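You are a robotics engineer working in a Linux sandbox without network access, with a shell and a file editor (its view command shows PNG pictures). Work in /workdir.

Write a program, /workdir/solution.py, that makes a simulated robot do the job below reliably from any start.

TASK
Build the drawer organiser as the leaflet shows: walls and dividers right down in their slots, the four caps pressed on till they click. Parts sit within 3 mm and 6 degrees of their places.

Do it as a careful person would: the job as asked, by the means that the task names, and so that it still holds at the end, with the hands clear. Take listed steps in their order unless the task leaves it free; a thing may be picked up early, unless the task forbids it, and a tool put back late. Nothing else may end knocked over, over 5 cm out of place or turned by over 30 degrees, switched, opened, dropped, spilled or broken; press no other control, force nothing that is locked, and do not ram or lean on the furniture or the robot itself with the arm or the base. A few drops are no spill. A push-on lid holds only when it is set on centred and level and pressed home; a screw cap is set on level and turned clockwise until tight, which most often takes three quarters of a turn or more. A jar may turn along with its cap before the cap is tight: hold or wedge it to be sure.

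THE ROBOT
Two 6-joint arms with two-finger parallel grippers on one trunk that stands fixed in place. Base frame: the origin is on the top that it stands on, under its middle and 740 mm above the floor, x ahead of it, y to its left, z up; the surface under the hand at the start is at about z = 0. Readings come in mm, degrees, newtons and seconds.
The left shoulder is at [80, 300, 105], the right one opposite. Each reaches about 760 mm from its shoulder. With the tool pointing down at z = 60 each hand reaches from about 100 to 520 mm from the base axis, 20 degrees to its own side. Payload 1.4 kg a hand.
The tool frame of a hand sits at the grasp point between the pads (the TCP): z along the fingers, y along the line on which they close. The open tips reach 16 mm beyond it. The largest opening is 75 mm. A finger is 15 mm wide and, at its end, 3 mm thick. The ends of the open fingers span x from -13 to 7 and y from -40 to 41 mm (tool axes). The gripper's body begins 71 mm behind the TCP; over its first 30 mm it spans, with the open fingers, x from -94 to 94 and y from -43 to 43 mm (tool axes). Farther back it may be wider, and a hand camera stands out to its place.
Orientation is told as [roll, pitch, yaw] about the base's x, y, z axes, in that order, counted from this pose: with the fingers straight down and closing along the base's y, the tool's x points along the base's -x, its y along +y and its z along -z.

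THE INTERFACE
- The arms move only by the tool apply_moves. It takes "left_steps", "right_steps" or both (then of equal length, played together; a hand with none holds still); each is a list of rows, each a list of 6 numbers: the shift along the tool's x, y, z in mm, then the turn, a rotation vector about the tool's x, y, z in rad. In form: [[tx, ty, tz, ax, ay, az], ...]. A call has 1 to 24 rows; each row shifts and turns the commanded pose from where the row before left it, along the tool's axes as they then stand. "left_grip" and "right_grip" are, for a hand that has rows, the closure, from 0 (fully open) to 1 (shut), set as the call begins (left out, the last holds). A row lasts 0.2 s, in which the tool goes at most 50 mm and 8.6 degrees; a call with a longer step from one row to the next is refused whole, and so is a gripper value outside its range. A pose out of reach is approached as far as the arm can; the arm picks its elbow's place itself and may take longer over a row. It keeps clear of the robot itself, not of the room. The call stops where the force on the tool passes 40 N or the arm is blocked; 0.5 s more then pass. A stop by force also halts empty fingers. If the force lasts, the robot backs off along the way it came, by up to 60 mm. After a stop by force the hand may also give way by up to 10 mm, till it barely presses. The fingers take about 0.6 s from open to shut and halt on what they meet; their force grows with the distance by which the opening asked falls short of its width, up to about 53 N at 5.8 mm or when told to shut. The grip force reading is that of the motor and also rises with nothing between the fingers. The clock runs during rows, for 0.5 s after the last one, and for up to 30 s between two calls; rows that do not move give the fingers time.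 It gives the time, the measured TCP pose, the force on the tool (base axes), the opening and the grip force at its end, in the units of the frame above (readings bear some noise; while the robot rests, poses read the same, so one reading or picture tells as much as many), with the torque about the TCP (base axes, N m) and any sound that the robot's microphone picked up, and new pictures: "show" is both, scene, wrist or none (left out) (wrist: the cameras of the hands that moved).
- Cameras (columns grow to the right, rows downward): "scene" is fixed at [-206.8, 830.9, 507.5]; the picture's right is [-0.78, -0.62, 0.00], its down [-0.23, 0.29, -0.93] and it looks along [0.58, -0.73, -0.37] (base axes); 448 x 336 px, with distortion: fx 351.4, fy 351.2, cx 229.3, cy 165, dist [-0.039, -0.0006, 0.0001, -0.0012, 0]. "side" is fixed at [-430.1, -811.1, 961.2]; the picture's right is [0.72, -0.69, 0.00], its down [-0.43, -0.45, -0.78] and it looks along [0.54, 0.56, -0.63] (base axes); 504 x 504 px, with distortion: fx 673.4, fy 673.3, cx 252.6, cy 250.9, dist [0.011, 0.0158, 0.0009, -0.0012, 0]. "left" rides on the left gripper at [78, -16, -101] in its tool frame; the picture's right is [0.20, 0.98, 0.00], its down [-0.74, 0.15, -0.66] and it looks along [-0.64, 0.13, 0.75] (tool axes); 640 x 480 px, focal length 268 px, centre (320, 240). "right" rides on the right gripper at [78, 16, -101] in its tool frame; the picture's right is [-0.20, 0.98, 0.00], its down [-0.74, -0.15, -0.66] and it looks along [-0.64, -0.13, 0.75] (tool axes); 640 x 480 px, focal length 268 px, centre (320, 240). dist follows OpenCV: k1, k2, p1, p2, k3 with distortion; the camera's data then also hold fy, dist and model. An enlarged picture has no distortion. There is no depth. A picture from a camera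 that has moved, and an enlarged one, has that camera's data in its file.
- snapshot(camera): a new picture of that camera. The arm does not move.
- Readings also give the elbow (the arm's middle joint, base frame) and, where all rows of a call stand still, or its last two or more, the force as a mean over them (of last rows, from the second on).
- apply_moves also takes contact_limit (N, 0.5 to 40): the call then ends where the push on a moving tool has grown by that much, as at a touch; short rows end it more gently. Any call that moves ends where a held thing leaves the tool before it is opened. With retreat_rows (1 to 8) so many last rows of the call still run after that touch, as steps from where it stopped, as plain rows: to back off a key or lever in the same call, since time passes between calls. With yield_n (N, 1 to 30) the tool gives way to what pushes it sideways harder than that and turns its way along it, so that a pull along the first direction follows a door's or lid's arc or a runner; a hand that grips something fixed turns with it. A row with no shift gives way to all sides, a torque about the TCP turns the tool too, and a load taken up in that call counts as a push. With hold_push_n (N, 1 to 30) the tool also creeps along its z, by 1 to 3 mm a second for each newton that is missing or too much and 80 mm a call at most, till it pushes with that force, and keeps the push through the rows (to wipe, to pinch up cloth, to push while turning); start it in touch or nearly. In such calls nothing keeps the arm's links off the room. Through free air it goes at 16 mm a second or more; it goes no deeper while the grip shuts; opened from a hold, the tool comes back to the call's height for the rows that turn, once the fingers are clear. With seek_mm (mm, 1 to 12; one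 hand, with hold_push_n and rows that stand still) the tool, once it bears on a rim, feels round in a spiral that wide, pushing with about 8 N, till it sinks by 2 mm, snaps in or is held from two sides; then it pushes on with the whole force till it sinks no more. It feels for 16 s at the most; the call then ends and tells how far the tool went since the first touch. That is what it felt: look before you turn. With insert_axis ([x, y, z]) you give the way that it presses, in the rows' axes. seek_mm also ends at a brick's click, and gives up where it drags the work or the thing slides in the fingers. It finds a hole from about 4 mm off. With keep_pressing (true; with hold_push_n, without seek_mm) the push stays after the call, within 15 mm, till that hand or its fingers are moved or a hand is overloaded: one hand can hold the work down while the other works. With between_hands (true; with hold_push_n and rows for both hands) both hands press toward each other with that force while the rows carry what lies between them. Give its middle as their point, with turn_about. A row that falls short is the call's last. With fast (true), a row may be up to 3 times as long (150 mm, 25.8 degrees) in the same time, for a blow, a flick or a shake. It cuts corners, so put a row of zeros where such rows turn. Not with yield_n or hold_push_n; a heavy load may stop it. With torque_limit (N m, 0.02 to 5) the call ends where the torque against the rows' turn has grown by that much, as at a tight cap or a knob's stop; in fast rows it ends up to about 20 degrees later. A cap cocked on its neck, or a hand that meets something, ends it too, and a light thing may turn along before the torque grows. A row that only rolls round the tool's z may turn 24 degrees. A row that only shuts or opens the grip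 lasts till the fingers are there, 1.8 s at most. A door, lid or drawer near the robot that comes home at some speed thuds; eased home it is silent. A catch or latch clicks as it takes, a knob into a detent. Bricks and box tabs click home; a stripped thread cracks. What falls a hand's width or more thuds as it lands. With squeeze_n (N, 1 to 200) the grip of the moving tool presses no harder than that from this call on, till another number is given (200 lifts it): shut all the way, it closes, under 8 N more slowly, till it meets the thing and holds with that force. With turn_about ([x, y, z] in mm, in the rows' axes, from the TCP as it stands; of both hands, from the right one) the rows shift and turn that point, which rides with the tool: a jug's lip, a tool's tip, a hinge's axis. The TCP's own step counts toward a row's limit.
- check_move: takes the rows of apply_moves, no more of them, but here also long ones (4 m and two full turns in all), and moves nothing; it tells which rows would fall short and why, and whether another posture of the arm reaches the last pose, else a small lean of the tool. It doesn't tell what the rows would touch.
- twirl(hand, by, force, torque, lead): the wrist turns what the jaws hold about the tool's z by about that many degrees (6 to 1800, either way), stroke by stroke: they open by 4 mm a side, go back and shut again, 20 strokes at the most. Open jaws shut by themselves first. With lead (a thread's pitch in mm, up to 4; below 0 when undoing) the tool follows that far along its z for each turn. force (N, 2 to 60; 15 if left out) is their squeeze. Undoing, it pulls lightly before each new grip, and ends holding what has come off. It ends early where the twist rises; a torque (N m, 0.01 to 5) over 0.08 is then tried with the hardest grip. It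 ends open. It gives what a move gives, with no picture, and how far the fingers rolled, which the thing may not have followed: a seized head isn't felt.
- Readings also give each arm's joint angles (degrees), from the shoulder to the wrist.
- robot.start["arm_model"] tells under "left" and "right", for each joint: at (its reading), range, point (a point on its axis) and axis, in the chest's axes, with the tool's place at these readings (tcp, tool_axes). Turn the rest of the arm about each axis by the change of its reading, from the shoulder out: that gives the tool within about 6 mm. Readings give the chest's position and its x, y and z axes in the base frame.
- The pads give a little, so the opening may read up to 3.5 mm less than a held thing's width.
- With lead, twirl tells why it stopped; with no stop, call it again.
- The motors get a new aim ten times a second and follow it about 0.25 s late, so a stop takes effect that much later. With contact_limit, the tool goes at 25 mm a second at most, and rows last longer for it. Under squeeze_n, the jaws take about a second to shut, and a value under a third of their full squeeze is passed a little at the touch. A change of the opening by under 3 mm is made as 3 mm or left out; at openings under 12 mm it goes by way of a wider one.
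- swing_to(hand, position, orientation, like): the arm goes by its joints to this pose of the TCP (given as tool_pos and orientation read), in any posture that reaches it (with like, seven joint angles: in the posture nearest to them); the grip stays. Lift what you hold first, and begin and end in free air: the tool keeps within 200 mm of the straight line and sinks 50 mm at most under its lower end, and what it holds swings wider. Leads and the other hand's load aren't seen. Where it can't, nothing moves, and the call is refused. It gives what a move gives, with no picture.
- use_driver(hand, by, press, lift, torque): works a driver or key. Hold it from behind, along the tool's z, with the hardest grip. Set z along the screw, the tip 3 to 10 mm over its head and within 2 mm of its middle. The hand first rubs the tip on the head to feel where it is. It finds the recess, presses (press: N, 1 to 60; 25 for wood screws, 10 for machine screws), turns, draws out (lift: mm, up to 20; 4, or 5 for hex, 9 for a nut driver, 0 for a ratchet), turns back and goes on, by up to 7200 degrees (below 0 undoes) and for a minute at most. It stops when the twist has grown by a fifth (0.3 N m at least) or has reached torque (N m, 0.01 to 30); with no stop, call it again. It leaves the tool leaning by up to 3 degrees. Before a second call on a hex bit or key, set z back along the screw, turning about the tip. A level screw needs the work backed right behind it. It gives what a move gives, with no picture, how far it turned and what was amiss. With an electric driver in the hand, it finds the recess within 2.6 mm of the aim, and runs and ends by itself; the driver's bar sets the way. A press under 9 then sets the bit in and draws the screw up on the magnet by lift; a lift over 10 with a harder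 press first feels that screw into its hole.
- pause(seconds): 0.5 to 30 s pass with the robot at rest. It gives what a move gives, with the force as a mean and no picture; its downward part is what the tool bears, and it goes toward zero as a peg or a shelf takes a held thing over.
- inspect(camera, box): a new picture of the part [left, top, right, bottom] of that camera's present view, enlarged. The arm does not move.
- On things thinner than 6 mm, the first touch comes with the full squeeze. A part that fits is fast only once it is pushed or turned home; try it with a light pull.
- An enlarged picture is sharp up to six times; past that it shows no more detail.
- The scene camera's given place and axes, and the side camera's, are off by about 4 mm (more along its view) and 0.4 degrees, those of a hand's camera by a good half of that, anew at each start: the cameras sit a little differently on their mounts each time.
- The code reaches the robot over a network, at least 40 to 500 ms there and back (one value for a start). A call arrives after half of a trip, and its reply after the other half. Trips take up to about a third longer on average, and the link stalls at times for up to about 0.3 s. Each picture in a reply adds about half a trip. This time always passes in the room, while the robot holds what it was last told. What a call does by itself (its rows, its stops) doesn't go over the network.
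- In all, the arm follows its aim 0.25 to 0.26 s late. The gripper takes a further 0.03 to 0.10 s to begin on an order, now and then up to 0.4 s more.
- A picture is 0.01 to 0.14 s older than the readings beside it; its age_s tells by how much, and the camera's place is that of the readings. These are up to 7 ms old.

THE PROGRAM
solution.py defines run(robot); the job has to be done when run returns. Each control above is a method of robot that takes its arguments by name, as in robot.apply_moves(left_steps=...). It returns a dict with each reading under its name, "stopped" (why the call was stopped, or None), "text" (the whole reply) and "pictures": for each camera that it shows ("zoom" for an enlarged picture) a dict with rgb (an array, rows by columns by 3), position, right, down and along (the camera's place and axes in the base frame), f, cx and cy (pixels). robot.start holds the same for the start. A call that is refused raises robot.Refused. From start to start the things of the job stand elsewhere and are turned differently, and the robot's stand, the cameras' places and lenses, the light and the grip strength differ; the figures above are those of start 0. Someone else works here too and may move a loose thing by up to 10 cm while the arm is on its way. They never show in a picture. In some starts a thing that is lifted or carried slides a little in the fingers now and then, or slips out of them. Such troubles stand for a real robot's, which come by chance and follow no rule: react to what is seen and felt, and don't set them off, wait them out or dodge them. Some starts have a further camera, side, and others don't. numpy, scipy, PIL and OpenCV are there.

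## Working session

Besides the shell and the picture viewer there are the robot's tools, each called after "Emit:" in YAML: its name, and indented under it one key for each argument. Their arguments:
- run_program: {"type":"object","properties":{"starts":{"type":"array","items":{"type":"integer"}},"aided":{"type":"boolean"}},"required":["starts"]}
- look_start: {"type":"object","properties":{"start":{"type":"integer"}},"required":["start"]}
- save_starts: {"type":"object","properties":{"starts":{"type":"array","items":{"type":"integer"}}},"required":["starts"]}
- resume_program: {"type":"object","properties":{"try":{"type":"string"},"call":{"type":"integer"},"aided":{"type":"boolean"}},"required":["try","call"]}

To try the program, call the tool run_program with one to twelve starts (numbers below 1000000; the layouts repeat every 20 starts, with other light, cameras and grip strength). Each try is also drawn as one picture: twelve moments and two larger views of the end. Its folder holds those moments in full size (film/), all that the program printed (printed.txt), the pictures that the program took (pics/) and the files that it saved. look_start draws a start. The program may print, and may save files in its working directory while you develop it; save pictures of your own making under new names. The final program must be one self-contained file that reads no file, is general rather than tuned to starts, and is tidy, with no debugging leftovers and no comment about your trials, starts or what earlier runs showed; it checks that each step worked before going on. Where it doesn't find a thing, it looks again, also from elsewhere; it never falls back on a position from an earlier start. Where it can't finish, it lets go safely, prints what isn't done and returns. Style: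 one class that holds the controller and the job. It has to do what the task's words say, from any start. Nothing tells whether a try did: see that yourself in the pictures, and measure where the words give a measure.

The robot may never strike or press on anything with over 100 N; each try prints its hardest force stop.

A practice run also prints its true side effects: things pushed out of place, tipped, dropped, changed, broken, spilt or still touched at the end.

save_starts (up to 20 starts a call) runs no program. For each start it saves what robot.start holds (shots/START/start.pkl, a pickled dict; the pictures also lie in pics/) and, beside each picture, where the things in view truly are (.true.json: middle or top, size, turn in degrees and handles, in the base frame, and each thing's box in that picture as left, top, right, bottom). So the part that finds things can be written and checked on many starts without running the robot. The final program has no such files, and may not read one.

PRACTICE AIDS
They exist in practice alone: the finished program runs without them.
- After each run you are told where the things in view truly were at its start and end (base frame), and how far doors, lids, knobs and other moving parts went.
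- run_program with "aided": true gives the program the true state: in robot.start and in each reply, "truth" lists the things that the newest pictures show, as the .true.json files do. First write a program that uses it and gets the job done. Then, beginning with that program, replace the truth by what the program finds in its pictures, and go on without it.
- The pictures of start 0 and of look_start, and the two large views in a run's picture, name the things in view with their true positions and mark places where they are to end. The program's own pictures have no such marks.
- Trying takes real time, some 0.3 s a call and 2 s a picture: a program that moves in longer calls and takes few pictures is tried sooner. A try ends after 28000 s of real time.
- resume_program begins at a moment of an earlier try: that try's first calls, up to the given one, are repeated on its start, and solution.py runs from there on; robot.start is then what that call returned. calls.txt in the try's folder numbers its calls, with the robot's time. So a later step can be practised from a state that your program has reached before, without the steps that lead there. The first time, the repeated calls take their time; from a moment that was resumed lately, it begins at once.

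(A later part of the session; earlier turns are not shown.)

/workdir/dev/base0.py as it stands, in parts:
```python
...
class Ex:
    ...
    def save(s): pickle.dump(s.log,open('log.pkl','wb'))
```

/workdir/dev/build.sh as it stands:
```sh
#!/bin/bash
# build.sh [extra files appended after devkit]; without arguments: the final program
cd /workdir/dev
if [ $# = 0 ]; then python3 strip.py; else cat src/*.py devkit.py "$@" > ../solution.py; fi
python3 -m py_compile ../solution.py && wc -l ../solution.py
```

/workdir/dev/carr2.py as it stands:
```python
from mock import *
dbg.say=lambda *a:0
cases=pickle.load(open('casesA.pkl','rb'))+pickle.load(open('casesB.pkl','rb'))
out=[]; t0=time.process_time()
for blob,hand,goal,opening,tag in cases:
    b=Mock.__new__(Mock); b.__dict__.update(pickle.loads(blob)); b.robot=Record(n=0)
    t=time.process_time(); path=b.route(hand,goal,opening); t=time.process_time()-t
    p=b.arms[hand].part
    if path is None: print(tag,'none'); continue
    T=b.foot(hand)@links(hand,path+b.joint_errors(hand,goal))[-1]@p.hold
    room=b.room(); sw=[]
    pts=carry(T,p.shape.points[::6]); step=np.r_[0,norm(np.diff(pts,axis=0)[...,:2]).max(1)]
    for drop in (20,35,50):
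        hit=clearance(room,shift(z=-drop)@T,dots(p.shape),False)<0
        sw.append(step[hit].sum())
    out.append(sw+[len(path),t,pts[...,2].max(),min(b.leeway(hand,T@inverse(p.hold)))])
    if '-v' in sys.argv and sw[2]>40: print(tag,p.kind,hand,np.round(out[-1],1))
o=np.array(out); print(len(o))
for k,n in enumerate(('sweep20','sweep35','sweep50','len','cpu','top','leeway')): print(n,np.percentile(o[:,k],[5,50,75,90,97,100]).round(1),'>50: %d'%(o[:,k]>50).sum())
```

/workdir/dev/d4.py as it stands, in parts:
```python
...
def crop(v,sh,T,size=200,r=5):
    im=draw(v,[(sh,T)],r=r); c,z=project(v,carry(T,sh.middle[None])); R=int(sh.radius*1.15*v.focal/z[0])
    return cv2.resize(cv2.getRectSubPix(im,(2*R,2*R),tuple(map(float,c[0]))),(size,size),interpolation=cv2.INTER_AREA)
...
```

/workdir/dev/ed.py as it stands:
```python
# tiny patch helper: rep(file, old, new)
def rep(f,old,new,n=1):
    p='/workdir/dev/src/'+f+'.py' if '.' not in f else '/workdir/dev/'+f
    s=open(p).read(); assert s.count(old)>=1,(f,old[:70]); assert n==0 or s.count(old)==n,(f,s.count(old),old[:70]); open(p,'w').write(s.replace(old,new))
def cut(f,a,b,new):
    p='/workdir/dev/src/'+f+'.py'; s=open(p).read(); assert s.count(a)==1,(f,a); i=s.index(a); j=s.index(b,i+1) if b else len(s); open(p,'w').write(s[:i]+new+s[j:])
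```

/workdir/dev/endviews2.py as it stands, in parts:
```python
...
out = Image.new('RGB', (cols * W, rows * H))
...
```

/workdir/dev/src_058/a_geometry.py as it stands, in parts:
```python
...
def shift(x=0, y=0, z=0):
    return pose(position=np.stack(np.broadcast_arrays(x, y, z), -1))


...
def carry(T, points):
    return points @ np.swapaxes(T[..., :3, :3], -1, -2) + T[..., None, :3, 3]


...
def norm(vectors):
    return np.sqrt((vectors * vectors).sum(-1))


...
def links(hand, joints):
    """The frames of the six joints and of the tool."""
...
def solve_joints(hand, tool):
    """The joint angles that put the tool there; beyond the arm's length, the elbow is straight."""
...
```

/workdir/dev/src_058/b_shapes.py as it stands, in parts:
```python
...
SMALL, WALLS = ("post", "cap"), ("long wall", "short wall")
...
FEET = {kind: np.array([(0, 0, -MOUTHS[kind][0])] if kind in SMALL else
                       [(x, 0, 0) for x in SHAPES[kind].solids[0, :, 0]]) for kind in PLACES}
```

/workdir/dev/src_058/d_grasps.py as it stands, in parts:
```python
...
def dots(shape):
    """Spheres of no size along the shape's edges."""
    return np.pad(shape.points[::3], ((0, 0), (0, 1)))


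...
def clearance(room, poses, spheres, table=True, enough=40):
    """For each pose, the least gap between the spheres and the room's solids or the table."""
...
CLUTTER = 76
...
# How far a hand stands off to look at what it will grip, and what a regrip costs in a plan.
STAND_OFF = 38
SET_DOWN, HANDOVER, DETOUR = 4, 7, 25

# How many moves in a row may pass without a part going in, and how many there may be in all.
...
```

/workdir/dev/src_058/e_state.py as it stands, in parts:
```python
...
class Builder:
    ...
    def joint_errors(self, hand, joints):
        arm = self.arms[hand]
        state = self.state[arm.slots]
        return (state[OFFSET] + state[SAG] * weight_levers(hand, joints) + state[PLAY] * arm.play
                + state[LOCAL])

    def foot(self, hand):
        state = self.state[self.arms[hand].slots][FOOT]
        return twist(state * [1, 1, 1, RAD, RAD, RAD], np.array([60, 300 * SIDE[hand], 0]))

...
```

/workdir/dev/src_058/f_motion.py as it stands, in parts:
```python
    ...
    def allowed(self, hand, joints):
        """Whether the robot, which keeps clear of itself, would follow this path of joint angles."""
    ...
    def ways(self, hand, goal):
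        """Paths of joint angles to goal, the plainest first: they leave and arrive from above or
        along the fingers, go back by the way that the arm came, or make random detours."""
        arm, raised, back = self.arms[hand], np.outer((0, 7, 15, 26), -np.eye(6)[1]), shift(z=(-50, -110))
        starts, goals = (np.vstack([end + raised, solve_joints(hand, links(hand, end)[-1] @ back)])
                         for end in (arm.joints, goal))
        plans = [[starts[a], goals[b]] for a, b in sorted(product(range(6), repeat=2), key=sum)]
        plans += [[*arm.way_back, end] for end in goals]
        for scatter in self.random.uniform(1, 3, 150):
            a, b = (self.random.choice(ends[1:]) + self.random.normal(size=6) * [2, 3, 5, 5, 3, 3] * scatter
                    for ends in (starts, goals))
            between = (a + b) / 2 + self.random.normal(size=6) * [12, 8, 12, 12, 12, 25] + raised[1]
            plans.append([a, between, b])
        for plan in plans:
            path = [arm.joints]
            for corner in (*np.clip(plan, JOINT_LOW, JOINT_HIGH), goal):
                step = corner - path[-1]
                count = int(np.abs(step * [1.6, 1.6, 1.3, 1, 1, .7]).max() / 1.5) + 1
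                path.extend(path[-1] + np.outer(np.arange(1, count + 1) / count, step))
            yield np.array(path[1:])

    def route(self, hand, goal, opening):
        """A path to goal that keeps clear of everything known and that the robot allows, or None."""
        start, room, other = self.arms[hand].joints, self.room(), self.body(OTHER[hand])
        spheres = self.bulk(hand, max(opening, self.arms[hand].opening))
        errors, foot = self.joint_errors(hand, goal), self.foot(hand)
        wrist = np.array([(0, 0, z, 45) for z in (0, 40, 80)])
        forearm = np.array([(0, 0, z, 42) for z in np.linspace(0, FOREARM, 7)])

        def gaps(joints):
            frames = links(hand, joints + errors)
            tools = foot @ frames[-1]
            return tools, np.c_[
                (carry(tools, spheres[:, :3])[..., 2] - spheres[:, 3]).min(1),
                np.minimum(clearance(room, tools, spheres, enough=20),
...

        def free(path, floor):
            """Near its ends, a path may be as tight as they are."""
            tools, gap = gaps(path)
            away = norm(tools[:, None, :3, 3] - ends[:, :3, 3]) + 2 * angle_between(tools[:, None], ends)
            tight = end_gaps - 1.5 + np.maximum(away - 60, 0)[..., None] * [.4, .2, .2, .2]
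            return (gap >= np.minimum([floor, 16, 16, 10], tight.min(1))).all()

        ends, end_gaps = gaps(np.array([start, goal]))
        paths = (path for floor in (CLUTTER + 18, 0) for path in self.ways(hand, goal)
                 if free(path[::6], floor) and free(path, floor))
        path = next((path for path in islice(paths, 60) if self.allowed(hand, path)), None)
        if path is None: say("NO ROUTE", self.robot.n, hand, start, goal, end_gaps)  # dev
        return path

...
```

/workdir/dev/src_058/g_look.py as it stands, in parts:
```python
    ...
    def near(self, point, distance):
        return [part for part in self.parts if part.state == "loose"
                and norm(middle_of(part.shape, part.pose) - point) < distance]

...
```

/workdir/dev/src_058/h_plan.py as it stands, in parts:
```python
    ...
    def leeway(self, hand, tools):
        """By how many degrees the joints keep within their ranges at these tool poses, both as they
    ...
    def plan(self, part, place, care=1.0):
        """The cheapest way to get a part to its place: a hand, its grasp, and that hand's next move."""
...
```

```bash
cd /workdir/dev; grep -n "def tool\|def frames\|def joint_errors\|def foot\|def joints_for" -A7 src/e_state.py | head -60; grep -n "def middle_of" -A4 src/*.py
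```

```text
37:    def joint_errors(self, hand, joints):
38-        arm = self.arms[hand]
39-        state = self.state[arm.slots]
40-        return (state[OFFSET] + state[SAG] * weight_levers(hand, joints) + state[PLAY] * arm.play
41-                + state[LOCAL])
42-
43:    def foot(self, hand):
44-        state = self.state[self.arms[hand].slots][FOOT]
45-        return twist(state * [1, 1, 1, RAD, RAD, RAD], np.array([60, 300 * SIDE[hand], 0]))
46-
47:    def frames(self, hand, joints=None):
48-        joints = self.arms[hand].joints if joints is None else joints
49-        foot = self.foot(hand)
50-        return [foot @ frame for frame in links(hand, joints + self.joint_errors(hand, joints))]
51-
52:    def tool(self, hand, joints=None):
53-        return self.frames(hand, joints)[-1]
54-
55-    def mount(self, hand):
56-        return CAMERA[hand] @ twist(self.state[self.arms[hand].slots][MOUNT] * [1, 1, 1, RAD, RAD, RAD])
57-
58:    def joints_for(self, hand, tool):
59-        """The joint readings at which the tool truly has this pose."""
60-        joints = solve_joints(hand, inverse(self.foot(hand)) @ tool)
61-        return joints - self.joint_errors(hand, joints)
62-
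63-    def bottom(self):
64-        x, y, yaw = self.state[-3:]
65-        return shift(x, y) @ turn("z", yaw)
src/b_shapes.py:117:def middle_of(shape, T):
src/b_shapes.py-118-    return carry(T, shape.middle[None])[..., 0, :]
src/b_shapes.py-119-
src/b_shapes.py-120-
src/b_shapes.py-121-def corners_of(box):
```

```bash
cd /workdir/dev; python3 - <<'EOF'
from ed import rep
rep('f_motion','''        arm, raised, back = self.arms[hand], np.outer((0, 7, 15, 26), -np.eye(6)[1]), shift(z=(-50, -110))
        starts, goals = (np.vstack([end + raised, solve_joints(hand, links(hand, end)[-1] @ back)])
                         for end in (arm.joints, goal))
        plans = [[starts[a], goals[b]] for a, b in sorted(product(range(6), repeat=2), key=sum)]
''','''        def near(end):
            tool = links(hand, end)[-1]
            return np.vstack([end + raised, solve_joints(hand, tool @ shift(z=(-50, -110))),
                              solve_joints(hand, shift(z=(45, 85)) @ tool)])

        arm, raised = self.arms[hand], np.outer((0, 7, 15, 26), -np.eye(6)[1])
        starts, goals = near(arm.joints), near(goal)
        plans = [[starts[a], goals[b]] for a, b in sorted(product(range(8), repeat=2), key=sum)]
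''')
rep('f_motion','''        ends, end_gaps = gaps(np.array([start, goal]))
        paths = (path for floor in (CLUTTER + 18, 0) for path in self.ways(hand, goal)
                 if free(path[::6], floor) and free(path, floor))
        path = next((path for path in islice(paths, 60) if self.allowed(hand, path)), None)
''','''        def risk(path):
            """Mostly how far the held panel would plough through things if it slipped in the fingers."""
            poses = shift(z=-SLIP) @ gaps(path[::2])[0] @ part.hold
            steps = norm(np.diff(carry(poses, FEET[part.kind]), axis=0)[..., :2]).max(1)
            return steps[clearance(room, poses[1:], dots(part.shape), False) < 0].sum() + len(path) / 2

        def paths():
            for floor in (CLUTTER + 18, 0):
                found = (path for path in self.ways(hand, goal)
                         if free(path[::6], floor) and free(path, floor))
                if part and part.kind not in SMALL:
                    yield from sorted(islice(found, 50), key=risk)[:20]
                yield from found

        ends, end_gaps = gaps(np.array([start, goal]))
        path = next((path for path in islice(paths(), 60) if self.allowed(hand, path)), None)
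''')
rep('f_motion','''        errors, foot = self.joint_errors(hand, goal), self.foot(hand)
''','''        errors, foot, part = self.joint_errors(hand, goal), self.foot(hand), self.arms[hand].part
''')
rep('d_grasps','''STAND_OFF = 38
''','''STAND_OFF = 38
SLIP = 55
''')
EOF
python3 carr2.py
```

```text
158
sweep20 [0.  0.  0.  0.  0.  0.6] >50: 0
sweep35 [0.  0.7 1.6 2.4 2.8 3.3] >50: 0
sweep50 [  0.    1.5   5.3   8.4  10.4 180.3] >50: 1
len [ 53.8  80.   91.  101.  110.  136. ] >50: 154
cpu [1.4 2.1 2.4 2.7 3.2 4.8] >50: 0
top [191.  206.8 236.2 255.6 277.  338.8] >50: 158
leeway [-0.1 10.6 14.7 19.2 23.5 44.1] >50: 0
```

```bash
cd /workdir/dev; python3 - <<'EOF'
from ed import rep
rep('f_motion','''            """Mostly how far the held panel would plough through things if it slipped in the fingers."""
            poses = shift(z=-SLIP) @ gaps(path[::2])[0] @ part.hold
            steps = norm(np.diff(carry(poses, FEET[part.kind]), axis=0)[..., :2]).max(1)
            return steps[clearance(room, poses[1:], dots(part.shape), False) < 0].sum() + len(path) / 2
''','''            """How far the held panel would plough through things if it slipped in the fingers, and
            something for the path's length and for coming near the joints' stops."""
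            tools = foot @ links(hand, path + errors)[-1]
            poses = shift(z=-SLIP) @ tools[::2] @ part.hold
            steps = norm(np.diff(carry(poses, FEET[part.kind]), axis=0)[..., :2]).max(1)
            return (steps[clearance(room, poses[1:], dots(part.shape), False) < 0].sum()
                    + len(path) / 2 + 15 * max(0, 7 - self.leeway(hand, tools).min()))
''')
EOF
python3 carr2.py -v; grep -n "SLIP" -B3 -A3 src/d_grasps.py
```

```text
252 long wall left [  0.    4.8  41.1  92.    2.8 201.    7.1]
267 long wall left [  0.    0.  180.3 110.    1.4 338.8   5.1]
158
sweep20 [0.  0.  0.  0.  0.  0.6] >50: 0
sweep35 [0.  0.7 2.2 3.2 4.2 5.1] >50: 0
sweep50 [  0.    1.6   5.7  10.   12.8 180.3] >50: 1
len [ 53.8  82.   95.5 110.  119.9 158. ] >50: 154
cpu [1.1 1.7 2.  2.2 2.9 4.2] >50: 0
top [191.2 217.3 250.1 274.5 344.3 381. ] >50: 158
leeway [ 6.3 12.5 15.3 19.2 23.5 44.1] >50: 0
183-
184-# How far a hand stands off to look at what it will grip, and what a regrip costs in a plan.
185-STAND_OFF = 38
186:SLIP = 55
187-SET_DOWN, HANDOVER, DETOUR = 4, 7, 25
188-
189-# How many moves in a row may pass without a part going in, and how many there may be in all.
```

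```bash
cd /workdir/dev; python3 - <<'EOF'
from ed import rep
rep('f_motion','''        def risk(path):
            """How far the held panel would plough through things if it slipped in the fingers, and
            something for the path's length and for coming near the joints' stops."""
            tools = foot @ links(hand, path + errors)[-1]
            poses = shift(z=-SLIP) @ tools[::2] @ part.hold
            steps = norm(np.diff(carry(poses, FEET[part.kind]), axis=0)[..., :2]).max(1)
            return (steps[clearance(room, poses[1:], dots(part.shape), False) < 0].sum()
                    + len(path) / 2 + 15 * max(0, 7 - self.leeway(hand, tools).min()))

''','')
rep('f_motion','''sorted(islice(found, 50), key=risk)[:20]''','''sorted(islice(found, 50), key=lambda path: self.risk(hand, path, room))[:20]''')
rep('f_motion','''    def route(self, hand, goal, opening):
''','''    def risk(self, hand, path, room):
        """How far the held panel would plough through the room if it slipped in the fingers on this
        path, plus something for the path's length and for coming near the joints' stops."""
        part, tools = self.arms[hand].part, self.tool(hand, path)
        poses = shift(z=-SLIP) @ tools[::2] @ part.hold
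        steps = norm(np.diff(carry(poses, FEET[part.kind]), axis=0)[..., :2]).max(1)
        return (steps[clearance(room, poses[1:], dots(part.shape), False) < 0].sum()
                + len(path) / 2 + 15 * max(0, 7 - self.leeway(hand, tools).min()))

    def route(self, hand, goal, opening):
''')
rep('d_grasps','''# How far a hand stands off to look at what it will grip, and what a regrip costs in a plan.
STAND_OFF = 38
SLIP = 55
''','''# How far a hand stands off to look at what it will grip, how far a carried panel may sink in the
# fingers, and what a regrip costs in a plan.
STAND_OFF, SLIP = 38, 55
''')
EOF
python3 carr2.py -v; grep -n "def ways" -A85 src/f_motion.py
```

```text
252 long wall left [  0.    4.8  41.1  92.    2.4 201.    7.1]
267 long wall left [  0.    0.  180.3 110.    1.3 338.8   5.1]
158
sweep20 [0.  0.  0.  0.  0.  0.6] >50: 0
sweep35 [0.  0.7 2.1 3.2 4.2 5.1] >50: 0
sweep50 [  0.    2.1   5.8  10.5  13.  180.3] >50: 1
len [ 53.8  82.   94.  109.3 119.9 158. ] >50: 154
cpu [1.1 1.6 1.8 2.3 2.8 3.7] >50: 0
top [191.  217.3 250.2 271.4 342.  378.2] >50: 158
leeway [ 6.3 12.5 15.2 19.1 23.5 44.1] >50: 0
102:    def ways(self, hand, goal):
103-        """Paths of joint angles to goal, the plainest first: they leave and arrive from above or
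104-        along the fingers, go back by the way that the arm came, or make random detours."""
105-        def near(end):
106-            tool = links(hand, end)[-1]
107-            return np.vstack([end + raised, solve_joints(hand, tool @ shift(z=(-50, -110))),
108-                              solve_joints(hand, shift(z=(45, 85)) @ tool)])
109-
110-        arm, raised = self.arms[hand], np.outer((0, 7, 15, 26), -np.eye(6)[1])
111-        starts, goals = near(arm.joints), near(goal)
112-        plans = [[starts[a], goals[b]] for a, b in sorted(product(range(8), repeat=2), key=sum)]
113-        plans += [[*arm.way_back, end] for end in goals]
114-        for scatter in self.random.uniform(1, 3, 150):
115-            a, b = (self.random.choice(ends[1:]) + self.random.normal(size=6) * [2, 3, 5, 5, 3, 3] * scatter
116-                    for ends in (starts, goals))
117-            between = (a + b) / 2 + self.random.normal(size=6) * [12, 8, 12, 12, 12, 25] + raised[1]
118-            plans.append([a, between, b])
119-        for plan in plans:
120-            path = [arm.joints]
121-            for corner in (*np.clip(plan, JOINT_LOW, JOINT_HIGH), goal):
122-                step = corner - path[-1]
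123-                count = int(np.abs(step * [1.6, 1.6, 1.3, 1, 1, .7]).max() / 1.5) + 1
124-                path.extend(path[-1] + np.outer(np.arange(1, count + 1) / count, step))
125-            yield np.array(path[1:])
126-
127-    def risk(self, hand, path, room):
128-        """How far the held panel would plough through the room if it slipped in the fingers on this
129-        path, plus something for the path's length and for coming near the joints' stops."""
130-        part, tools = self.arms[hand].part, self.tool(hand, path)
131-        poses = shift(z=-SLIP) @ tools[::2] @ part.hold
132-        steps = norm(np.diff(carry(poses, FEET[part.kind]), axis=0)[..., :2]).max(1)
133-        return (steps[clearance(room, poses[1:], dots(part.shape), False) < 0].sum()
134-                + len(path) / 2 + 15 * max(0, 7 - self.leeway(hand, tools).min()))
135-
136-    def route(self, hand, goal, opening):
137-        """A path to goal that keeps clear of everything known and that the robot allows, or None."""
138-        start, room, other = self.arms[hand].joints, self.room(), self.body(OTHER[hand])
139-        spheres = self.bulk(hand, max(opening, self.arms[hand].opening))
140-        errors, foot, part = self.joint_errors(hand, goal), self.foot(hand), self.arms[hand].part
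141-        wrist = np.array([(0, 0, z, 45) for z in (0, 40, 80)])
142-        forearm = np.array([(0, 0, z, 42) for z in np.linspace(0, FOREARM, 7)])
143-
144-        def gaps(joints):
145-            frames = links(hand, joints + errors)
146-            tools = foot @ frames[-1]
147-            return tools, np.c_[
148-                (carry(tools, spheres[:, :3])[..., 2] - spheres[:, 3]).min(1),
149-                np.minimum(clearance(room, tools, spheres, enough=20),
150-                           clearance(room, foot @ frames[4], wrist, enough=20)),
151-                np.minimum(sphere_gaps(other, tools, spheres), sphere_gaps(other, foot @ frames[2], forearm)),
152-                unfolded(hand, frames[-1])]
153-
154-        def free(path, floor):
155-            """Near its ends, a path may be as tight as they are."""
156-            tools, gap = gaps(path)
157-            away = norm(tools[:, None, :3, 3] - ends[:, :3, 3]) + 2 * angle_between(tools[:, None], ends)
158-            tight = end_gaps - 1.5 + np.maximum(away - 60, 0)[..., None] * [.4, .2, .2, .2]
159-            return (gap >= np.minimum([floor, 16, 16, 10], tight.min(1))).all()
160-
161-        def paths():
162-            for floor in (CLUTTER + 18, 0):
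163-                found = (path for path in self.ways(hand, goal)
164-                         if free(path[::6], floor) and free(path, floor))
165-                if part and part.kind not in SMALL:
166-                    yield from sorted(islice(found, 50), key=lambda path: self.risk(hand, path, room))[:20]
167-                yield from found
168-
169-        ends, end_gaps = gaps(np.array([start, goal]))
170-        path = next((path for path in islice(paths(), 60) if self.allowed(hand, path)), None)
171-        if path is None: say("NO ROUTE", self.robot.n, hand, start, goal, end_gaps)  # dev
172-        return path
173-
174-    def travel(self, hand, goal, opening=None):
175-        """Goes to these joint angles by a free path; the other arm makes way if it is empty."""
176-        arm, other = self.arms[hand], OTHER[hand]
177-        if np.abs(goal - REST * MIRROR[hand]).max() > 1 and not self.arms[other].part:
178-            if not self.rest(other) and self.rest(hand):
179-                self.rest(other)
180-        leeway = self.leeway(hand, self.tool(hand, goal))
181-        path = self.route(hand, goal, opening or arm.opening) if leeway > -1 else None
182-        if path is None:
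183-            arm.setbacks.append(self.tool(hand, goal))
184-            return False
185-        arm.way_back, marks = path[:len(path) // 2:-8], [0]
186-        for index in range(len(path)):
187-            ramp = min(len(marks), 1 + (len(path) - index) // 3, 5)
```

```bash
cd /workdir/dev; python3 - <<'EOF'
from ed import rep
rep('f_motion','''self.risk(hand, path, room))[:20]''','''self.risk(hand, path, room))''')
EOF
timeout 500 python3 mock.py ../runs/055_start400/ck_longwall.pkl 2>&1 | tail -4
./build.sh && python3 lint.py; awk 'length>110' ../solution.py | head; grep -n "say(\|checkpoint(\|failed(self\|# dev\|clock()" ../solution.py | head; cp ../solution.py final_059.py; rm -rf src_059; cp -r src src_059
```

```text
PLAN 719 cap held [276.  -7. 142.] -> [-123.  -88.] right put 2.02  cpu 35
PLAN 734 cap loose [416. 363.  17.] -> [-123.   88.] left put 3.30  cpu 36
PLAN 741 cap held [416. 363.  17.] -> [-123.   88.] left put 1.29  cpu 36
The organiser is built.
2543 ../solution.py
unused globals {'_', 'make_grasps', 'run'}
unused attrs {None, '__init__'}
unknown self attrs set()
```

Emit:
run_program:
  starts: [510,511,512,513,514,515,516,517,518,519]
  aided: false

```text
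start 510: the program ran to its end; ended at 2078 s after 1378 calls; force stops 0; side effects: none; picture: runs/059_start510/film.png
truly, at the start (base frame, mm): organiser bottom middle [334.0, -109.0, 6.0], turned -169.0 degrees; corner post middle [369.0, 274.0, 21.0], turned -28.0 degrees; corner post middle [430.0, 31.0, 19.0], turned -79.0 degrees; corner post middle [405.0, 174.0, 41.0], turned -90.0 degrees; corner post middle [382.0, 81.0, 41.0], turned 82.0 degrees; long organiser wall middle [248.0, 205.0, 37.0], turned -90.0 degrees; short organiser wall middle [325.0, -311.0, 37.0], turned 0.0 degrees; long organiser wall middle [294.0, 205.0, 37.0], turned -90.0 degrees; short organiser wall middle [325.0, -359.0, 37.0], turned 0.0 degrees; long divider middle [338.0, 205.0, 37.0], turned -90.0 degrees; cross divider middle [325.0, -407.0, 37.0], turned 0.0 degrees; cross divider middle [326.0, -455.0, 37.0], turned 0.0 degrees; cross divider middle [326.0, -503.0, 37.0], turned 0.0 degrees; post cap middle [524.0, 273.0, 9.0], turned -179.0 degrees; post cap middle [382.0, 235.0, 17.0], turned -31.0 degrees; post cap middle [470.0, 174.0, 19.0], turned -90.0 degrees
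truly, at the end (base frame, mm): organiser bottom middle [334.0, -109.0, 6.0], turned -169.0 degrees; corner post middle [196.0, -46.0, 35.0], turned -79.0 degrees; corner post middle [438.0, 1.0, 35.0], turned -169.0 degrees; corner post middle [229.0, -219.0, 35.0], turned 11.0 degrees; corner post middle [471.0, -173.0, 35.0], turned 101.0 degrees; long organiser wall middle [316.0, -22.0, 40.0], turned -169.0 degrees; short organiser wall middle [455.0, -86.0, 40.0], turned -79.0 degrees; long organiser wall middle [350.0, -196.0, 40.0], turned -169.0 degrees; short organiser wall middle [212.0, -132.0, 40.0], turned 101.0 degrees; long divider middle [333.0, -109.0, 40.0], turned -169.0 degrees; cross divider middle [402.0, -97.0, 40.0], turned -79.0 degrees; cross divider middle [349.0, -106.0, 40.0], turned 101.0 degrees; cross divider middle [288.0, -118.0, 40.0], turned 101.0 degrees; post cap middle [196.0, -46.0, 68.0], turned 101.0 degrees; post cap middle [471.0, -173.0, 68.0], turned -79.0 degrees; post cap middle [438.0, 1.0, 68.0], turned -169.0 degrees
The organiser is built.

start 511: the program ran to its end; ended at 1761 s after 1010 calls; force stops 0; side effects: none; picture: runs/059_start511/film.png
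truly, at the start (base frame, mm): organiser bottom middle [322.0, -5.0, 6.0], turned 83.0 degrees; corner post middle [405.0, 398.0, 41.0], turned -90.0 degrees; corner post middle [443.0, 154.0, 32.0], turned -71.0 degrees; corner post middle [369.0, 247.0, 25.0], turned -25.0 degrees; corner post middle [371.0, 191.0, 21.0], turned -22.0 degrees; long organiser wall middle [248.0, 305.0, 37.0], turned -90.0 degrees; short organiser wall middle [349.0, -213.0, 37.0], turned -5.0 degrees; long organiser wall middle [294.0, 305.0, 37.0], turned -90.0 degrees; short organiser wall middle [345.0, -261.0, 37.0], turned -5.0 degrees; long divider middle [338.0, 305.0, 37.0], turned -90.0 degrees; cross divider middle [341.0, -309.0, 37.0], turned -5.0 degrees; cross divider middle [337.0, -357.0, 37.0], turned -5.0 degrees; cross divider middle [333.0, -405.0, 37.0], turned -5.0 degrees; post cap middle [470.0, 398.0, 19.0], turned -90.0 degrees; post cap middle [470.0, 336.0, 19.0], turned -90.0 degrees; post cap middle [497.0, 259.0, 18.0], turned 69.0 degrees
truly, at the end (base frame, mm): organiser bottom middle [322.0, -5.0, 6.0], turned 83.0 degrees; corner post middle [394.0, -139.0, 35.0], turned 83.0 degrees; corner post middle [425.0, 106.0, 35.0], turned 173.0 degrees; corner post middle [251.0, 128.0, 35.0], turned -97.0 degrees; corner post middle [220.0, -116.0, 35.0], turned -7.0 degrees; long organiser wall middle [410.0, -17.0, 40.0], turned 83.0 degrees; short organiser wall middle [307.0, -128.0, 40.0], turned -7.0 degrees; long organiser wall middle [235.0, 6.0, 40.0], turned 83.0 degrees; short organiser wall middle [338.0, 117.0, 40.0], turned -7.0 degrees; long divider middle [323.0, -6.0, 40.0], turned 83.0 degrees; cross divider middle [321.0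, -21.0, 40.0], turned -8.0 degrees; cross divider middle [329.0, 40.0, 40.0], turned -8.0 degrees; cross divider middle [314.0, -75.0, 40.0], turned -8.0 degrees; post cap middle [251.0, 128.0, 68.0], turned -97.0 degrees; post cap middle [220.0, -116.0, 68.0], turned 173.0 degrees; post cap middle [425.0, 106.0, 68.0], turned 83.0 degrees
The organiser is built.

start 512: the program ran to its end; ended at 1601 s after 938 calls; force stops 0; side effects: none; picture: runs/059_start512/film.png
truly, at the start (base frame, mm): organiser bottom middle [281.0, -25.0, 6.0], turned -173.0 degrees; corner post middle [315.0, 336.0, 41.0], turned -30.0 degrees; corner post middle [379.0, 334.0, 33.0], turned -86.0 degrees; corner post middle [349.0, 274.0, 41.0], turned -87.0 degrees; corner post middle [352.0, 212.0, 41.0], turned -87.0 degrees; long organiser wall middle [191.0, 297.0, 37.0], turned -87.0 degrees; short organiser wall middle [265.0, -203.0, 37.0], turned 1.0 degrees; long organiser wall middle [237.0, 300.0, 37.0], turned -87.0 degrees; short organiser wall middle [266.0, -251.0, 37.0], turned 1.0 degrees; long divider middle [283.0, 302.0, 37.0], turned -87.0 degrees; cross divider middle [267.0, -299.0, 37.0], turned 1.0 degrees; cross divider middle [268.0, -347.0, 37.0], turned 1.0 degrees; cross divider middle [268.0, -395.0, 37.0], turned 1.0 degrees; post cap middle [435.0, 393.0, 18.0], turned 96.0 degrees; post cap middle [411.0, 339.0, 19.0], turned -89.0 degrees; post cap middle [414.0, 278.0, 19.0], turned -87.0 degrees
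truly, at the end (base frame, mm): organiser bottom middle [281.0, -25.0, 6.0], turned -173.0 degrees; corner post middle [393.0, 77.0, 35.0], turned -173.0 degrees; corner post middle [170.0, -127.0, 35.0], turned 7.0 degrees; corner post middle [414.0, -98.0, 35.0], turned 97.0 degrees; corner post middle [148.0, 48.0, 35.0], turned -83.0 degrees; long organiser wall middle [271.0, 63.0, 40.0], turned 7.0 degrees; short organiser wall middle [403.0, -11.0, 40.0], turned 97.0 degrees; long organiser wall middle [292.0, -113.0, 40.0], turned 7.0 degrees; short organiser wall middle [159.0, -40.0, 40.0], turned 97.0 degrees; long divider middle [281.0, -26.0, 40.0], turned 7.0 degrees; cross divider middle [327.0, -20.0, 40.0], turned 97.0 degrees; cross divider middle [266.0, -28.0, 40.0], turned 97.0 degrees; cross divider middle [212.0, -34.0, 40.0], turned 97.0 degrees; post cap middle [414.0, -98.0, 68.0], turned 7.0 degrees; post cap middle [148.0, 48.0, 68.0], turned -83.0 degrees; post cap middle [170.0, -127.0, 68.0], turned -173.0 degrees
The organiser is built.

start 513: the program ran to its end; ended at 1661 s after 1086 calls; force stops 0; side effects: none; picture: runs/059_start513/film.png
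truly, at the start (base frame, mm): organiser bottom middle [400.0, 18.0, 6.0], turned 10.0 degrees; corner post middle [361.0, 406.0, 41.0], turned -95.0 degrees; corner post middle [355.0, 344.0, 41.0], turned -95.0 degrees; corner post middle [350.0, 282.0, 41.0], turned -95.0 degrees; corner post middle [368.0, 231.0, 41.0], turned -120.0 degrees; long organiser wall middle [196.0, 327.0, 37.0], turned -95.0 degrees; short organiser wall middle [293.0, -213.0, 37.0], turned 0.0 degrees; long organiser wall middle [242.0, 323.0, 37.0], turned -95.0 degrees; short organiser wall middle [294.0, -261.0, 37.0], turned 0.0 degrees; long divider middle [288.0, 319.0, 37.0], turned -95.0 degrees; cross divider middle [294.0, -309.0, 37.0], turned 0.0 degrees; cross divider middle [294.0, -357.0, 37.0], turned 0.0 degrees; cross divider middle [294.0, -405.0, 37.0], turned 0.0 degrees; post cap middle [401.0, 404.0, 18.0], turned 66.0 degrees; post cap middle [420.0, 338.0, 19.0], turned -95.0 degrees; post cap middle [414.0, 277.0, 19.0], turned -95.0 degrees
truly, at the end (base frame, mm): organiser bottom middle [400.0, 18.0, 6.0], turned 10.0 degrees; corner post middle [293.0, -90.0, 35.0], turned 10.0 degrees; corner post middle [263.0, 84.0, 35.0], turned -81.0 degrees; corner post middle [506.0, 126.0, 35.0], turned -170.0 degrees; corner post middle [536.0, -47.0, 35.0], turned 100.0 degrees; long organiser wall middle [384.0, 105.0, 40.0], turned -170.0 degrees; short organiser wall middle [521.0, 39.0, 40.0], turned -80.0 degrees; long organiser wall middle [414.0, -69.0, 40.0], turned -170.0 degrees; short organiser wall middle [278.0, -3.0, 40.0], turned 100.0 degrees; long divider middle [399.0, 18.0, 40.0], turned -170.0 degrees; cross divider middle [415.0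, 20.0, 40.0], turned -80.0 degrees; cross divider middle [354.0, 10.0, 40.0], turned 100.0 degrees; cross divider middle [468.0, 30.0, 40.0], turned 100.0 degrees; post cap middle [293.0, -90.0, 68.0], turned 10.0 degrees; post cap middle [506.0, 126.0, 68.0], turned -81.0 degrees; post cap middle [263.0, 84.0, 68.0], turned 10.0 degrees
The organiser is built.

start 514: the program ran to its end; ended at 2258 s after 1151 calls; force stops 0; side effects: none; picture: runs/059_start514/film.png
truly, at the start (base frame, mm): organiser bottom middle [427.0, -179.0, 6.0], turned 0.0 degrees; corner post middle [405.0, 248.0, 41.0], turned -90.0 degrees; corner post middle [571.0, 19.0, 32.0], turned 106.0 degrees; corner post middle [405.0, 124.0, 41.0], turned -90.0 degrees; corner post middle [369.0, 48.0, 37.0], turned -1.0 degrees; long organiser wall middle [248.0, 155.0, 37.0], turned -90.0 degrees; short organiser wall middle [262.0, -355.0, 37.0], turned 11.0 degrees; long organiser wall middle [294.0, 155.0, 37.0], turned -90.0 degrees; short organiser wall middle [271.0, -402.0, 37.0], turned 11.0 degrees; long divider middle [338.0, 155.0, 37.0], turned -90.0 degrees; cross divider middle [281.0, -449.0, 37.0], turned 11.0 degrees; cross divider middle [290.0, -496.0, 37.0], turned 11.0 degrees; cross divider middle [299.0, -543.0, 37.0], turned 11.0 degrees; post cap middle [470.0, 248.0, 19.0], turned -90.0 degrees; post cap middle [470.0, 186.0, 19.0], turned -90.0 degrees; post cap middle [470.0, 124.0, 19.0], turned -90.0 degrees
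truly, at the end (base frame, mm): organiser bottom middle [417.0, -152.0, 6.0], turned 6.0 degrees; corner post middle [285.0, -78.0, 35.0], turned -84.0 degrees; corner post middle [550.0, -226.0, 35.0], turned 96.0 degrees; corner post middle [530.0, -51.0, 35.0], turned -173.0 degrees; corner post middle [305.0, -254.0, 35.0], turned 6.0 degrees; long organiser wall middle [408.0, -65.0, 40.0], turned -174.0 degrees; short organiser wall middle [295.0, -166.0, 40.0], turned 96.0 degrees; long organiser wall middle [428.0, -240.0, 40.0], turned -174.0 degrees; short organiser wall middle [540.0, -139.0, 40.0], turned 97.0 degrees; long divider middle [418.0, -153.0, 40.0], turned -174.0 degrees; cross divider middle [434.0, -151.0, 40.0], turned 96.0 degrees; cross divider middle [487.0, -145.0, 40.0], turned 96.0 degrees; cross divider middle [372.0, -158.0, 40.0], turned 96.0 degrees; post cap middle [305.0, -254.0, 68.0], turned 6.0 degrees; post cap middle [285.0, -78.0, 68.0], turned -174.0 degrees; post cap middle [550.0, -226.0, 68.0], turned -174.0 degrees
The organiser is built.

start 515: the program ran to its end; ended at 1831 s after 1092 calls; force stops 0; side effects: none; picture: runs/059_start515/film.png
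truly, at the start (base frame, mm): organiser bottom middle [326.0, -23.0, 6.0], turned 174.0 degrees; corner post middle [405.0, 348.0, 41.0], turned -90.0 degrees; corner post middle [405.0, 286.0, 41.0], turned -90.0 degrees; corner post middle [381.0, 208.0, 41.0], turned 127.0 degrees; corner post middle [442.0, 137.0, 41.0], turned -105.0 degrees; long organiser wall middle [248.0, 255.0, 37.0], turned -90.0 degrees; short organiser wall middle [356.0, -255.0, 37.0], turned 1.0 degrees; long organiser wall middle [294.0, 255.0, 37.0], turned -90.0 degrees; short organiser wall middle [357.0, -303.0, 37.0], turned 1.0 degrees; long divider middle [340.0, 255.0, 37.0], turned -90.0 degrees; cross divider middle [359.0, -351.0, 37.0], turned 1.0 degrees; cross divider middle [360.0, -399.0, 37.0], turned 1.0 degrees; cross divider middle [361.0, -447.0, 37.0], turned 1.0 degrees; post cap middle [470.0, 348.0, 19.0], turned -90.0 degrees; post cap middle [470.0, 286.0, 19.0], turned -90.0 degrees; post cap middle [493.0, 193.0, 17.0], turned -90.0 degrees
truly, at the end (base frame, mm): organiser bottom middle [326.0, -23.0, 6.0], turned 174.0 degrees; corner post middle [214.0, 78.0, 35.0], turned -96.0 degrees; corner post middle [195.0, -98.0, 35.0], turned -6.0 degrees; corner post middle [439.0, -124.0, 35.0], turned 84.0 degrees; corner post middle [458.0, 51.0, 35.0], turned 174.0 degrees; long organiser wall middle [317.0, -111.0, 40.0], turned -6.0 degrees; short organiser wall middle [449.0, -37.0, 40.0], turned 84.0 degrees; long organiser wall middle [335.0, 64.0, 40.0], turned -6.0 degrees; short organiser wall middle [204.0, -9.0, 40.0], turned 84.0 degrees; long divider middle [326.0, -23.0, 40.0], turned -6.0 degrees; cross divider middle [372.0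, -28.0, 40.0], turned 84.0 degrees; cross divider middle [310.0, -22.0, 40.0], turned 84.0 degrees; cross divider middle [257.0, -16.0, 40.0], turned 84.0 degrees; post cap middle [439.0, -124.0, 68.0], turned -96.0 degrees; post cap middle [214.0, 78.0, 68.0], turned 174.0 degrees; post cap middle [195.0, -98.0, 68.0], turned -96.0 degrees
The organiser is built.

start 516: the program ran to its end; ended at 1630 s after 953 calls; force stops 0; side effects: none; picture: runs/059_start516/film.png
truly, at the start (base frame, mm): organiser bottom middle [339.0, -3.0, 6.0], turned -84.0 degrees; corner post middle [429.0, 404.0, 41.0], turned 19.0 degrees; corner post middle [405.0, 336.0, 41.0], turned -90.0 degrees; corner post middle [448.0, 140.0, 12.0], turned 46.0 degrees; corner post middle [369.0, 241.0, 21.0], turned 16.0 degrees; long organiser wall middle [248.0, 305.0, 37.0], turned -90.0 degrees; short organiser wall middle [265.0, -206.0, 37.0], turned 7.0 degrees; long organiser wall middle [294.0, 305.0, 37.0], turned -90.0 degrees; short organiser wall middle [270.0, -254.0, 37.0], turned 7.0 degrees; long divider middle [338.0, 305.0, 37.0], turned -90.0 degrees; cross divider middle [276.0, -301.0, 37.0], turned 7.0 degrees; cross divider middle [281.0, -349.0, 37.0], turned 7.0 degrees; cross divider middle [287.0, -397.0, 37.0], turned 7.0 degrees; post cap middle [500.0, 398.0, 18.0], turned -64.0 degrees; post cap middle [503.0, 343.0, 18.0], turned -54.0 degrees; post cap middle [495.0, 203.0, 18.0], turned -116.0 degrees
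truly, at the end (base frame, mm): organiser bottom middle [339.0, -3.0, 6.0], turned -84.0 degrees; corner post middle [415.0, 128.0, 35.0], turned -174.0 degrees; corner post middle [439.0, -117.0, 35.0], turned 96.0 degrees; corner post middle [240.0, 110.0, 35.0], turned -84.0 degrees; corner post middle [264.0, -135.0, 35.0], turned 6.0 degrees; long organiser wall middle [427.0, 5.0, 40.0], turned 96.0 degrees; short organiser wall middle [327.0, 119.0, 40.0], turned 6.0 degrees; long organiser wall middle [252.0, -13.0, 40.0], turned 96.0 degrees; short organiser wall middle [351.0, -126.0, 40.0], turned 6.0 degrees; long divider middle [339.0, -4.0, 40.0], turned 96.0 degrees; cross divider middle [335.0, 42.0, 40.0], turned 6.0 degrees; cross divider middle [341.0, -20.0, 40.0], turned 6.0 degrees; cross divider middle [346.0, -74.0, 40.0], turned 6.0 degrees; post cap middle [240.0, 110.0, 68.0], turned -174.0 degrees; post cap middle [439.0, -117.0, 68.0], turned -174.0 degrees; post cap middle [415.0, 128.0, 68.0], turned -84.0 degrees
The organiser is built.

start 517: the program ran to its end; ended at 1773 s after 960 calls; force stops 0; side effects: none; picture: runs/059_start517/film.png
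truly, at the start (base frame, mm): organiser bottom middle [437.0, 53.0, 6.0], turned 177.0 degrees; corner post middle [466.0, 458.0, 30.0], turned -91.0 degrees; corner post middle [516.0, 203.0, 32.0], turned 68.0 degrees; corner post middle [405.0, 324.0, 41.0], turned -90.0 degrees; corner post middle [371.0, 193.0, 12.0], turned -56.0 degrees; long organiser wall middle [248.0, 355.0, 37.0], turned -90.0 degrees; short organiser wall middle [329.0, -163.0, 37.0], turned 11.0 degrees; long organiser wall middle [294.0, 355.0, 37.0], turned -90.0 degrees; short organiser wall middle [338.0, -211.0, 37.0], turned 11.0 degrees; long divider middle [340.0, 355.0, 37.0], turned -90.0 degrees; cross divider middle [346.0, -258.0, 37.0], turned 11.0 degrees; cross divider middle [355.0, -305.0, 37.0], turned 11.0 degrees; cross divider middle [364.0, -352.0, 37.0], turned 11.0 degrees; post cap middle [378.0, 449.0, 18.0], turned -76.0 degrees; post cap middle [430.0, 395.0, 17.0], turned 106.0 degrees; post cap middle [470.0, 324.0, 19.0], turned -90.0 degrees
truly, at the end (base frame, mm): organiser bottom middle [425.0, 54.0, 6.0], turned 177.0 degrees; corner post middle [307.0, 149.0, 35.0], turned -93.0 degrees; corner post middle [542.0, -42.0, 35.0], turned 86.0 degrees; corner post middle [552.0, 134.0, 35.0], turned 177.0 degrees; corner post middle [297.0, -27.0, 35.0], turned -3.0 degrees; long organiser wall middle [420.0, -35.0, 40.0], turned 177.0 degrees; short organiser wall middle [548.0, 46.0, 40.0], turned 87.0 degrees; long organiser wall middle [430.0, 141.0, 40.0], turned 177.0 degrees; short organiser wall middle [301.0, 60.0, 40.0], turned 87.0 degrees; long divider middle [425.0, 53.0, 40.0], turned 177.0 degrees; cross divider middle [495.0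, 49.0, 40.0], turned 87.0 degrees; cross divider middle [441.0, 52.0, 40.0], turned 87.0 degrees; cross divider middle [379.0, 55.0, 40.0], turned 87.0 degrees; post cap middle [297.0, -27.0, 68.0], turned 177.0 degrees; post cap middle [542.0, -42.0, 68.0], turned 86.0 degrees; post cap middle [552.0, 134.0, 68.0], turned 177.0 degrees
The organiser is built.

start 518: the program ran to its end; ended at 1946 s after 1133 calls; force stops 0; side effects: none; picture: runs/059_start518/film.png
truly, at the start (base frame, mm): organiser bottom middle [443.0, -26.0, 6.0], turned -179.0 degrees; corner post middle [443.0, 407.0, 41.0], turned -141.0 degrees; corner post middle [514.0, 143.0, 32.0], turned 84.0 degrees; corner post middle [452.0, 153.0, 12.0], turned 91.0 degrees; corner post middle [379.0, 217.0, 41.0], turned 92.0 degrees; long organiser wall middle [248.0, 305.0, 37.0], turned -90.0 degrees; short organiser wall middle [361.0, -200.0, 37.0], turned -8.0 degrees; long organiser wall middle [294.0, 305.0, 37.0], turned -90.0 degrees; short organiser wall middle [355.0, -247.0, 37.0], turned -8.0 degrees; long divider middle [340.0, 305.0, 37.0], turned -90.0 degrees; cross divider middle [348.0, -295.0, 37.0], turned -8.0 degrees; cross divider middle [342.0, -342.0, 37.0], turned -8.0 degrees; cross divider middle [335.0, -390.0, 37.0], turned -8.0 degrees; post cap middle [493.0, 408.0, 17.0], turned -2.0 degrees; post cap middle [446.0, 341.0, 17.0], turned 12.0 degrees; post cap middle [521.0, 299.0, 14.0], turned -93.0 degrees
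truly, at the end (base frame, mm): organiser bottom middle [432.0, -28.0, 6.0], turned -179.0 degrees; corner post middle [307.0, 57.0, 35.0], turned -89.0 degrees; corner post middle [553.0, 63.0, 35.0], turned -179.0 degrees; corner post middle [311.0, -119.0, 35.0], turned 1.0 degrees; corner post middle [557.0, -113.0, 35.0], turned 91.0 degrees; long organiser wall middle [430.0, 60.0, 40.0], turned -179.0 degrees; short organiser wall middle [555.0, -25.0, 40.0], turned -89.0 degrees; long organiser wall middle [435.0, -116.0, 40.0], turned -178.0 degrees; short organiser wall middle [309.0, -31.0, 40.0], turned 91.0 degrees; long divider middle [433.0, -28.0, 40.0], turned -179.0 degrees; cross divider middle [503.0, -26.0, 40.0], turned 92.0 degrees; cross divider middle [449.0, -28.0, 40.0], turned 92.0 degrees; cross divider middle [386.0, -29.0, 40.0], turned 91.0 degrees; post cap middle [311.0, -119.0, 68.0], turned 1.0 degrees; post cap middle [557.0, -113.0, 68.0], turned -179.0 degrees; post cap middle [307.0, 57.0, 68.0], turned -89.0 degrees
The organiser is built.

start 519: the program ran to its end; ended at 2022 s after 1215 calls; force stops 0; side effects: none; picture: runs/059_start519/film.png
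truly, at the start (base frame, mm): organiser bottom middle [403.0, 51.0, 6.0], turned 170.0 degrees; corner post middle [439.0, 447.0, 33.0], turned 179.0 degrees; corner post middle [593.0, 212.0, 32.0], turned -44.0 degrees; corner post middle [439.0, 241.0, 30.0], turned 51.0 degrees; corner post middle [466.0, 189.0, 12.0], turned -165.0 degrees; long organiser wall middle [248.0, 355.0, 37.0], turned -90.0 degrees; short organiser wall middle [318.0, -149.0, 37.0], turned 5.0 degrees; long organiser wall middle [294.0, 355.0, 37.0], turned -90.0 degrees; short organiser wall middle [322.0, -197.0, 37.0], turned 5.0 degrees; long divider middle [340.0, 355.0, 37.0], turned -90.0 degrees; cross divider middle [326.0, -245.0, 37.0], turned 5.0 degrees; cross divider middle [330.0, -292.0, 37.0], turned 5.0 degrees; cross divider middle [335.0, -340.0, 37.0], turned 5.0 degrees; post cap middle [471.0, 448.0, 19.0], turned -91.0 degrees; post cap middle [470.0, 386.0, 19.0], turned -90.0 degrees; post cap middle [470.0, 324.0, 19.0], turned -90.0 degrees
truly, at the end (base frame, mm): organiser bottom middle [403.0, 51.0, 6.0], turned 170.0 degrees; corner post middle [296.0, 158.0, 35.0], turned -100.0 degrees; corner post middle [510.0, -56.0, 35.0], turned 80.0 degrees; corner post middle [539.0, 117.0, 35.0], turned 170.0 degrees; corner post middle [267.0, -15.0, 35.0], turned -10.0 degrees; long organiser wall middle [388.0, -36.0, 40.0], turned 170.0 degrees; short organiser wall middle [524.0, 30.0, 40.0], turned 81.0 degrees; long organiser wall middle [417.0, 138.0, 40.0], turned 171.0 degrees; short organiser wall middle [281.0, 72.0, 40.0], turned 80.0 degrees; long divider middle [402.0, 51.0, 40.0], turned 170.0 degrees; cross divider middle [471.0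, 39.0, 40.0], turned 80.0 degrees; cross divider middle [418.0, 48.0, 40.0], turned 80.0 degrees; cross divider middle [357.0, 59.0, 40.0], turned 80.0 degrees; post cap middle [296.0, 158.0, 68.0], turned -100.0 degrees; post cap middle [539.0, 117.0, 68.0], turned 170.0 degrees; post cap middle [267.0, -15.0, 68.0], turned 170.0 degrees
The organiser is built.
```

```bash
cd /workdir/dev
cat > blend.py <<'EOF'
import sys,glob,numpy as np
from PIL import Image, ImageDraw
dirs=sorted(glob.glob(f'/workdir/runs/{sys.argv[1]}_start*'))
W,H=640,400; out=Image.new('RGB',(W*3,H*4))
for k,d in enumerate(dirs):
    fs=sorted(glob.glob(d+'/film/*.png'))
    a,b=(np.float32(Image.open(f).convert('L').crop((53,100,533,400)).resize((W,H),Image.LANCZOS)) for f in (fs[0],fs[-1]))
    a*=np.median(b)/np.median(a)
    im=Image.fromarray(np.uint8(np.clip(np.dstack([a,b,b]),0,255))); ImageDraw.Draw(im).text((4,4),d[-3:],fill=(255,255,0))
    out.paste(im,(k%3*W,k//3*H))
out.save('/workdir/dev/mont.png')
EOF
python3 blend.py 059; python3 endviews2.py 059; grep -n "^PLACES" -B3 -A14 src/b_shapes.py
```

```text
(1920, 1800)
183-
184-# Each kind's places in the bottom's frame, and the turns that leave it as it is.
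185-CORNERS = [shift(x, y, 12) @ turn("z", 180 + 90 * i) for i, (x, y, _) in enumerate(square(123, 88, 0))]
186:PLACES = {"post": CORNERS,
187-          "long wall": [shift(0, y, 12) for y in (-88, 88)],
188-          "short wall": [shift(x, 0, 12) @ turn("z", 90) for x in (-123, 123)],
189-          "long divider": [shift(0, 0, 12)],
190-          "cross divider": [shift(x, 0, 12) @ turn("z", 90) for x in BAYS],
191-          "cap": [shift(z=55) @ corner for corner in CORNERS]}
192-ALIKE = {kind: turn("z", np.arange(0, 360, step)) for kind, step in (
193-    ("post", 360), ("long wall", 360), ("short wall", 180), ("long divider", 360),
194-    ("cross divider", 180), ("cap", 90))}
195-SMALL, WALLS = ("post", "cap"), ("long wall", "short wall")
196-STEPS = (("post",), WALLS, ("long divider",), ("cross divider",), ("cap",))
197-
198-# The heights over its seat at which a part has to find a mouth, and its lowest points.
199-MOUTHS = {"post": (9,), "cap": (8,), "long wall": (55,), "short wall": (55,),
200-          "long divider": (55, 27.5), "cross divider": (55, 27.5)}
```

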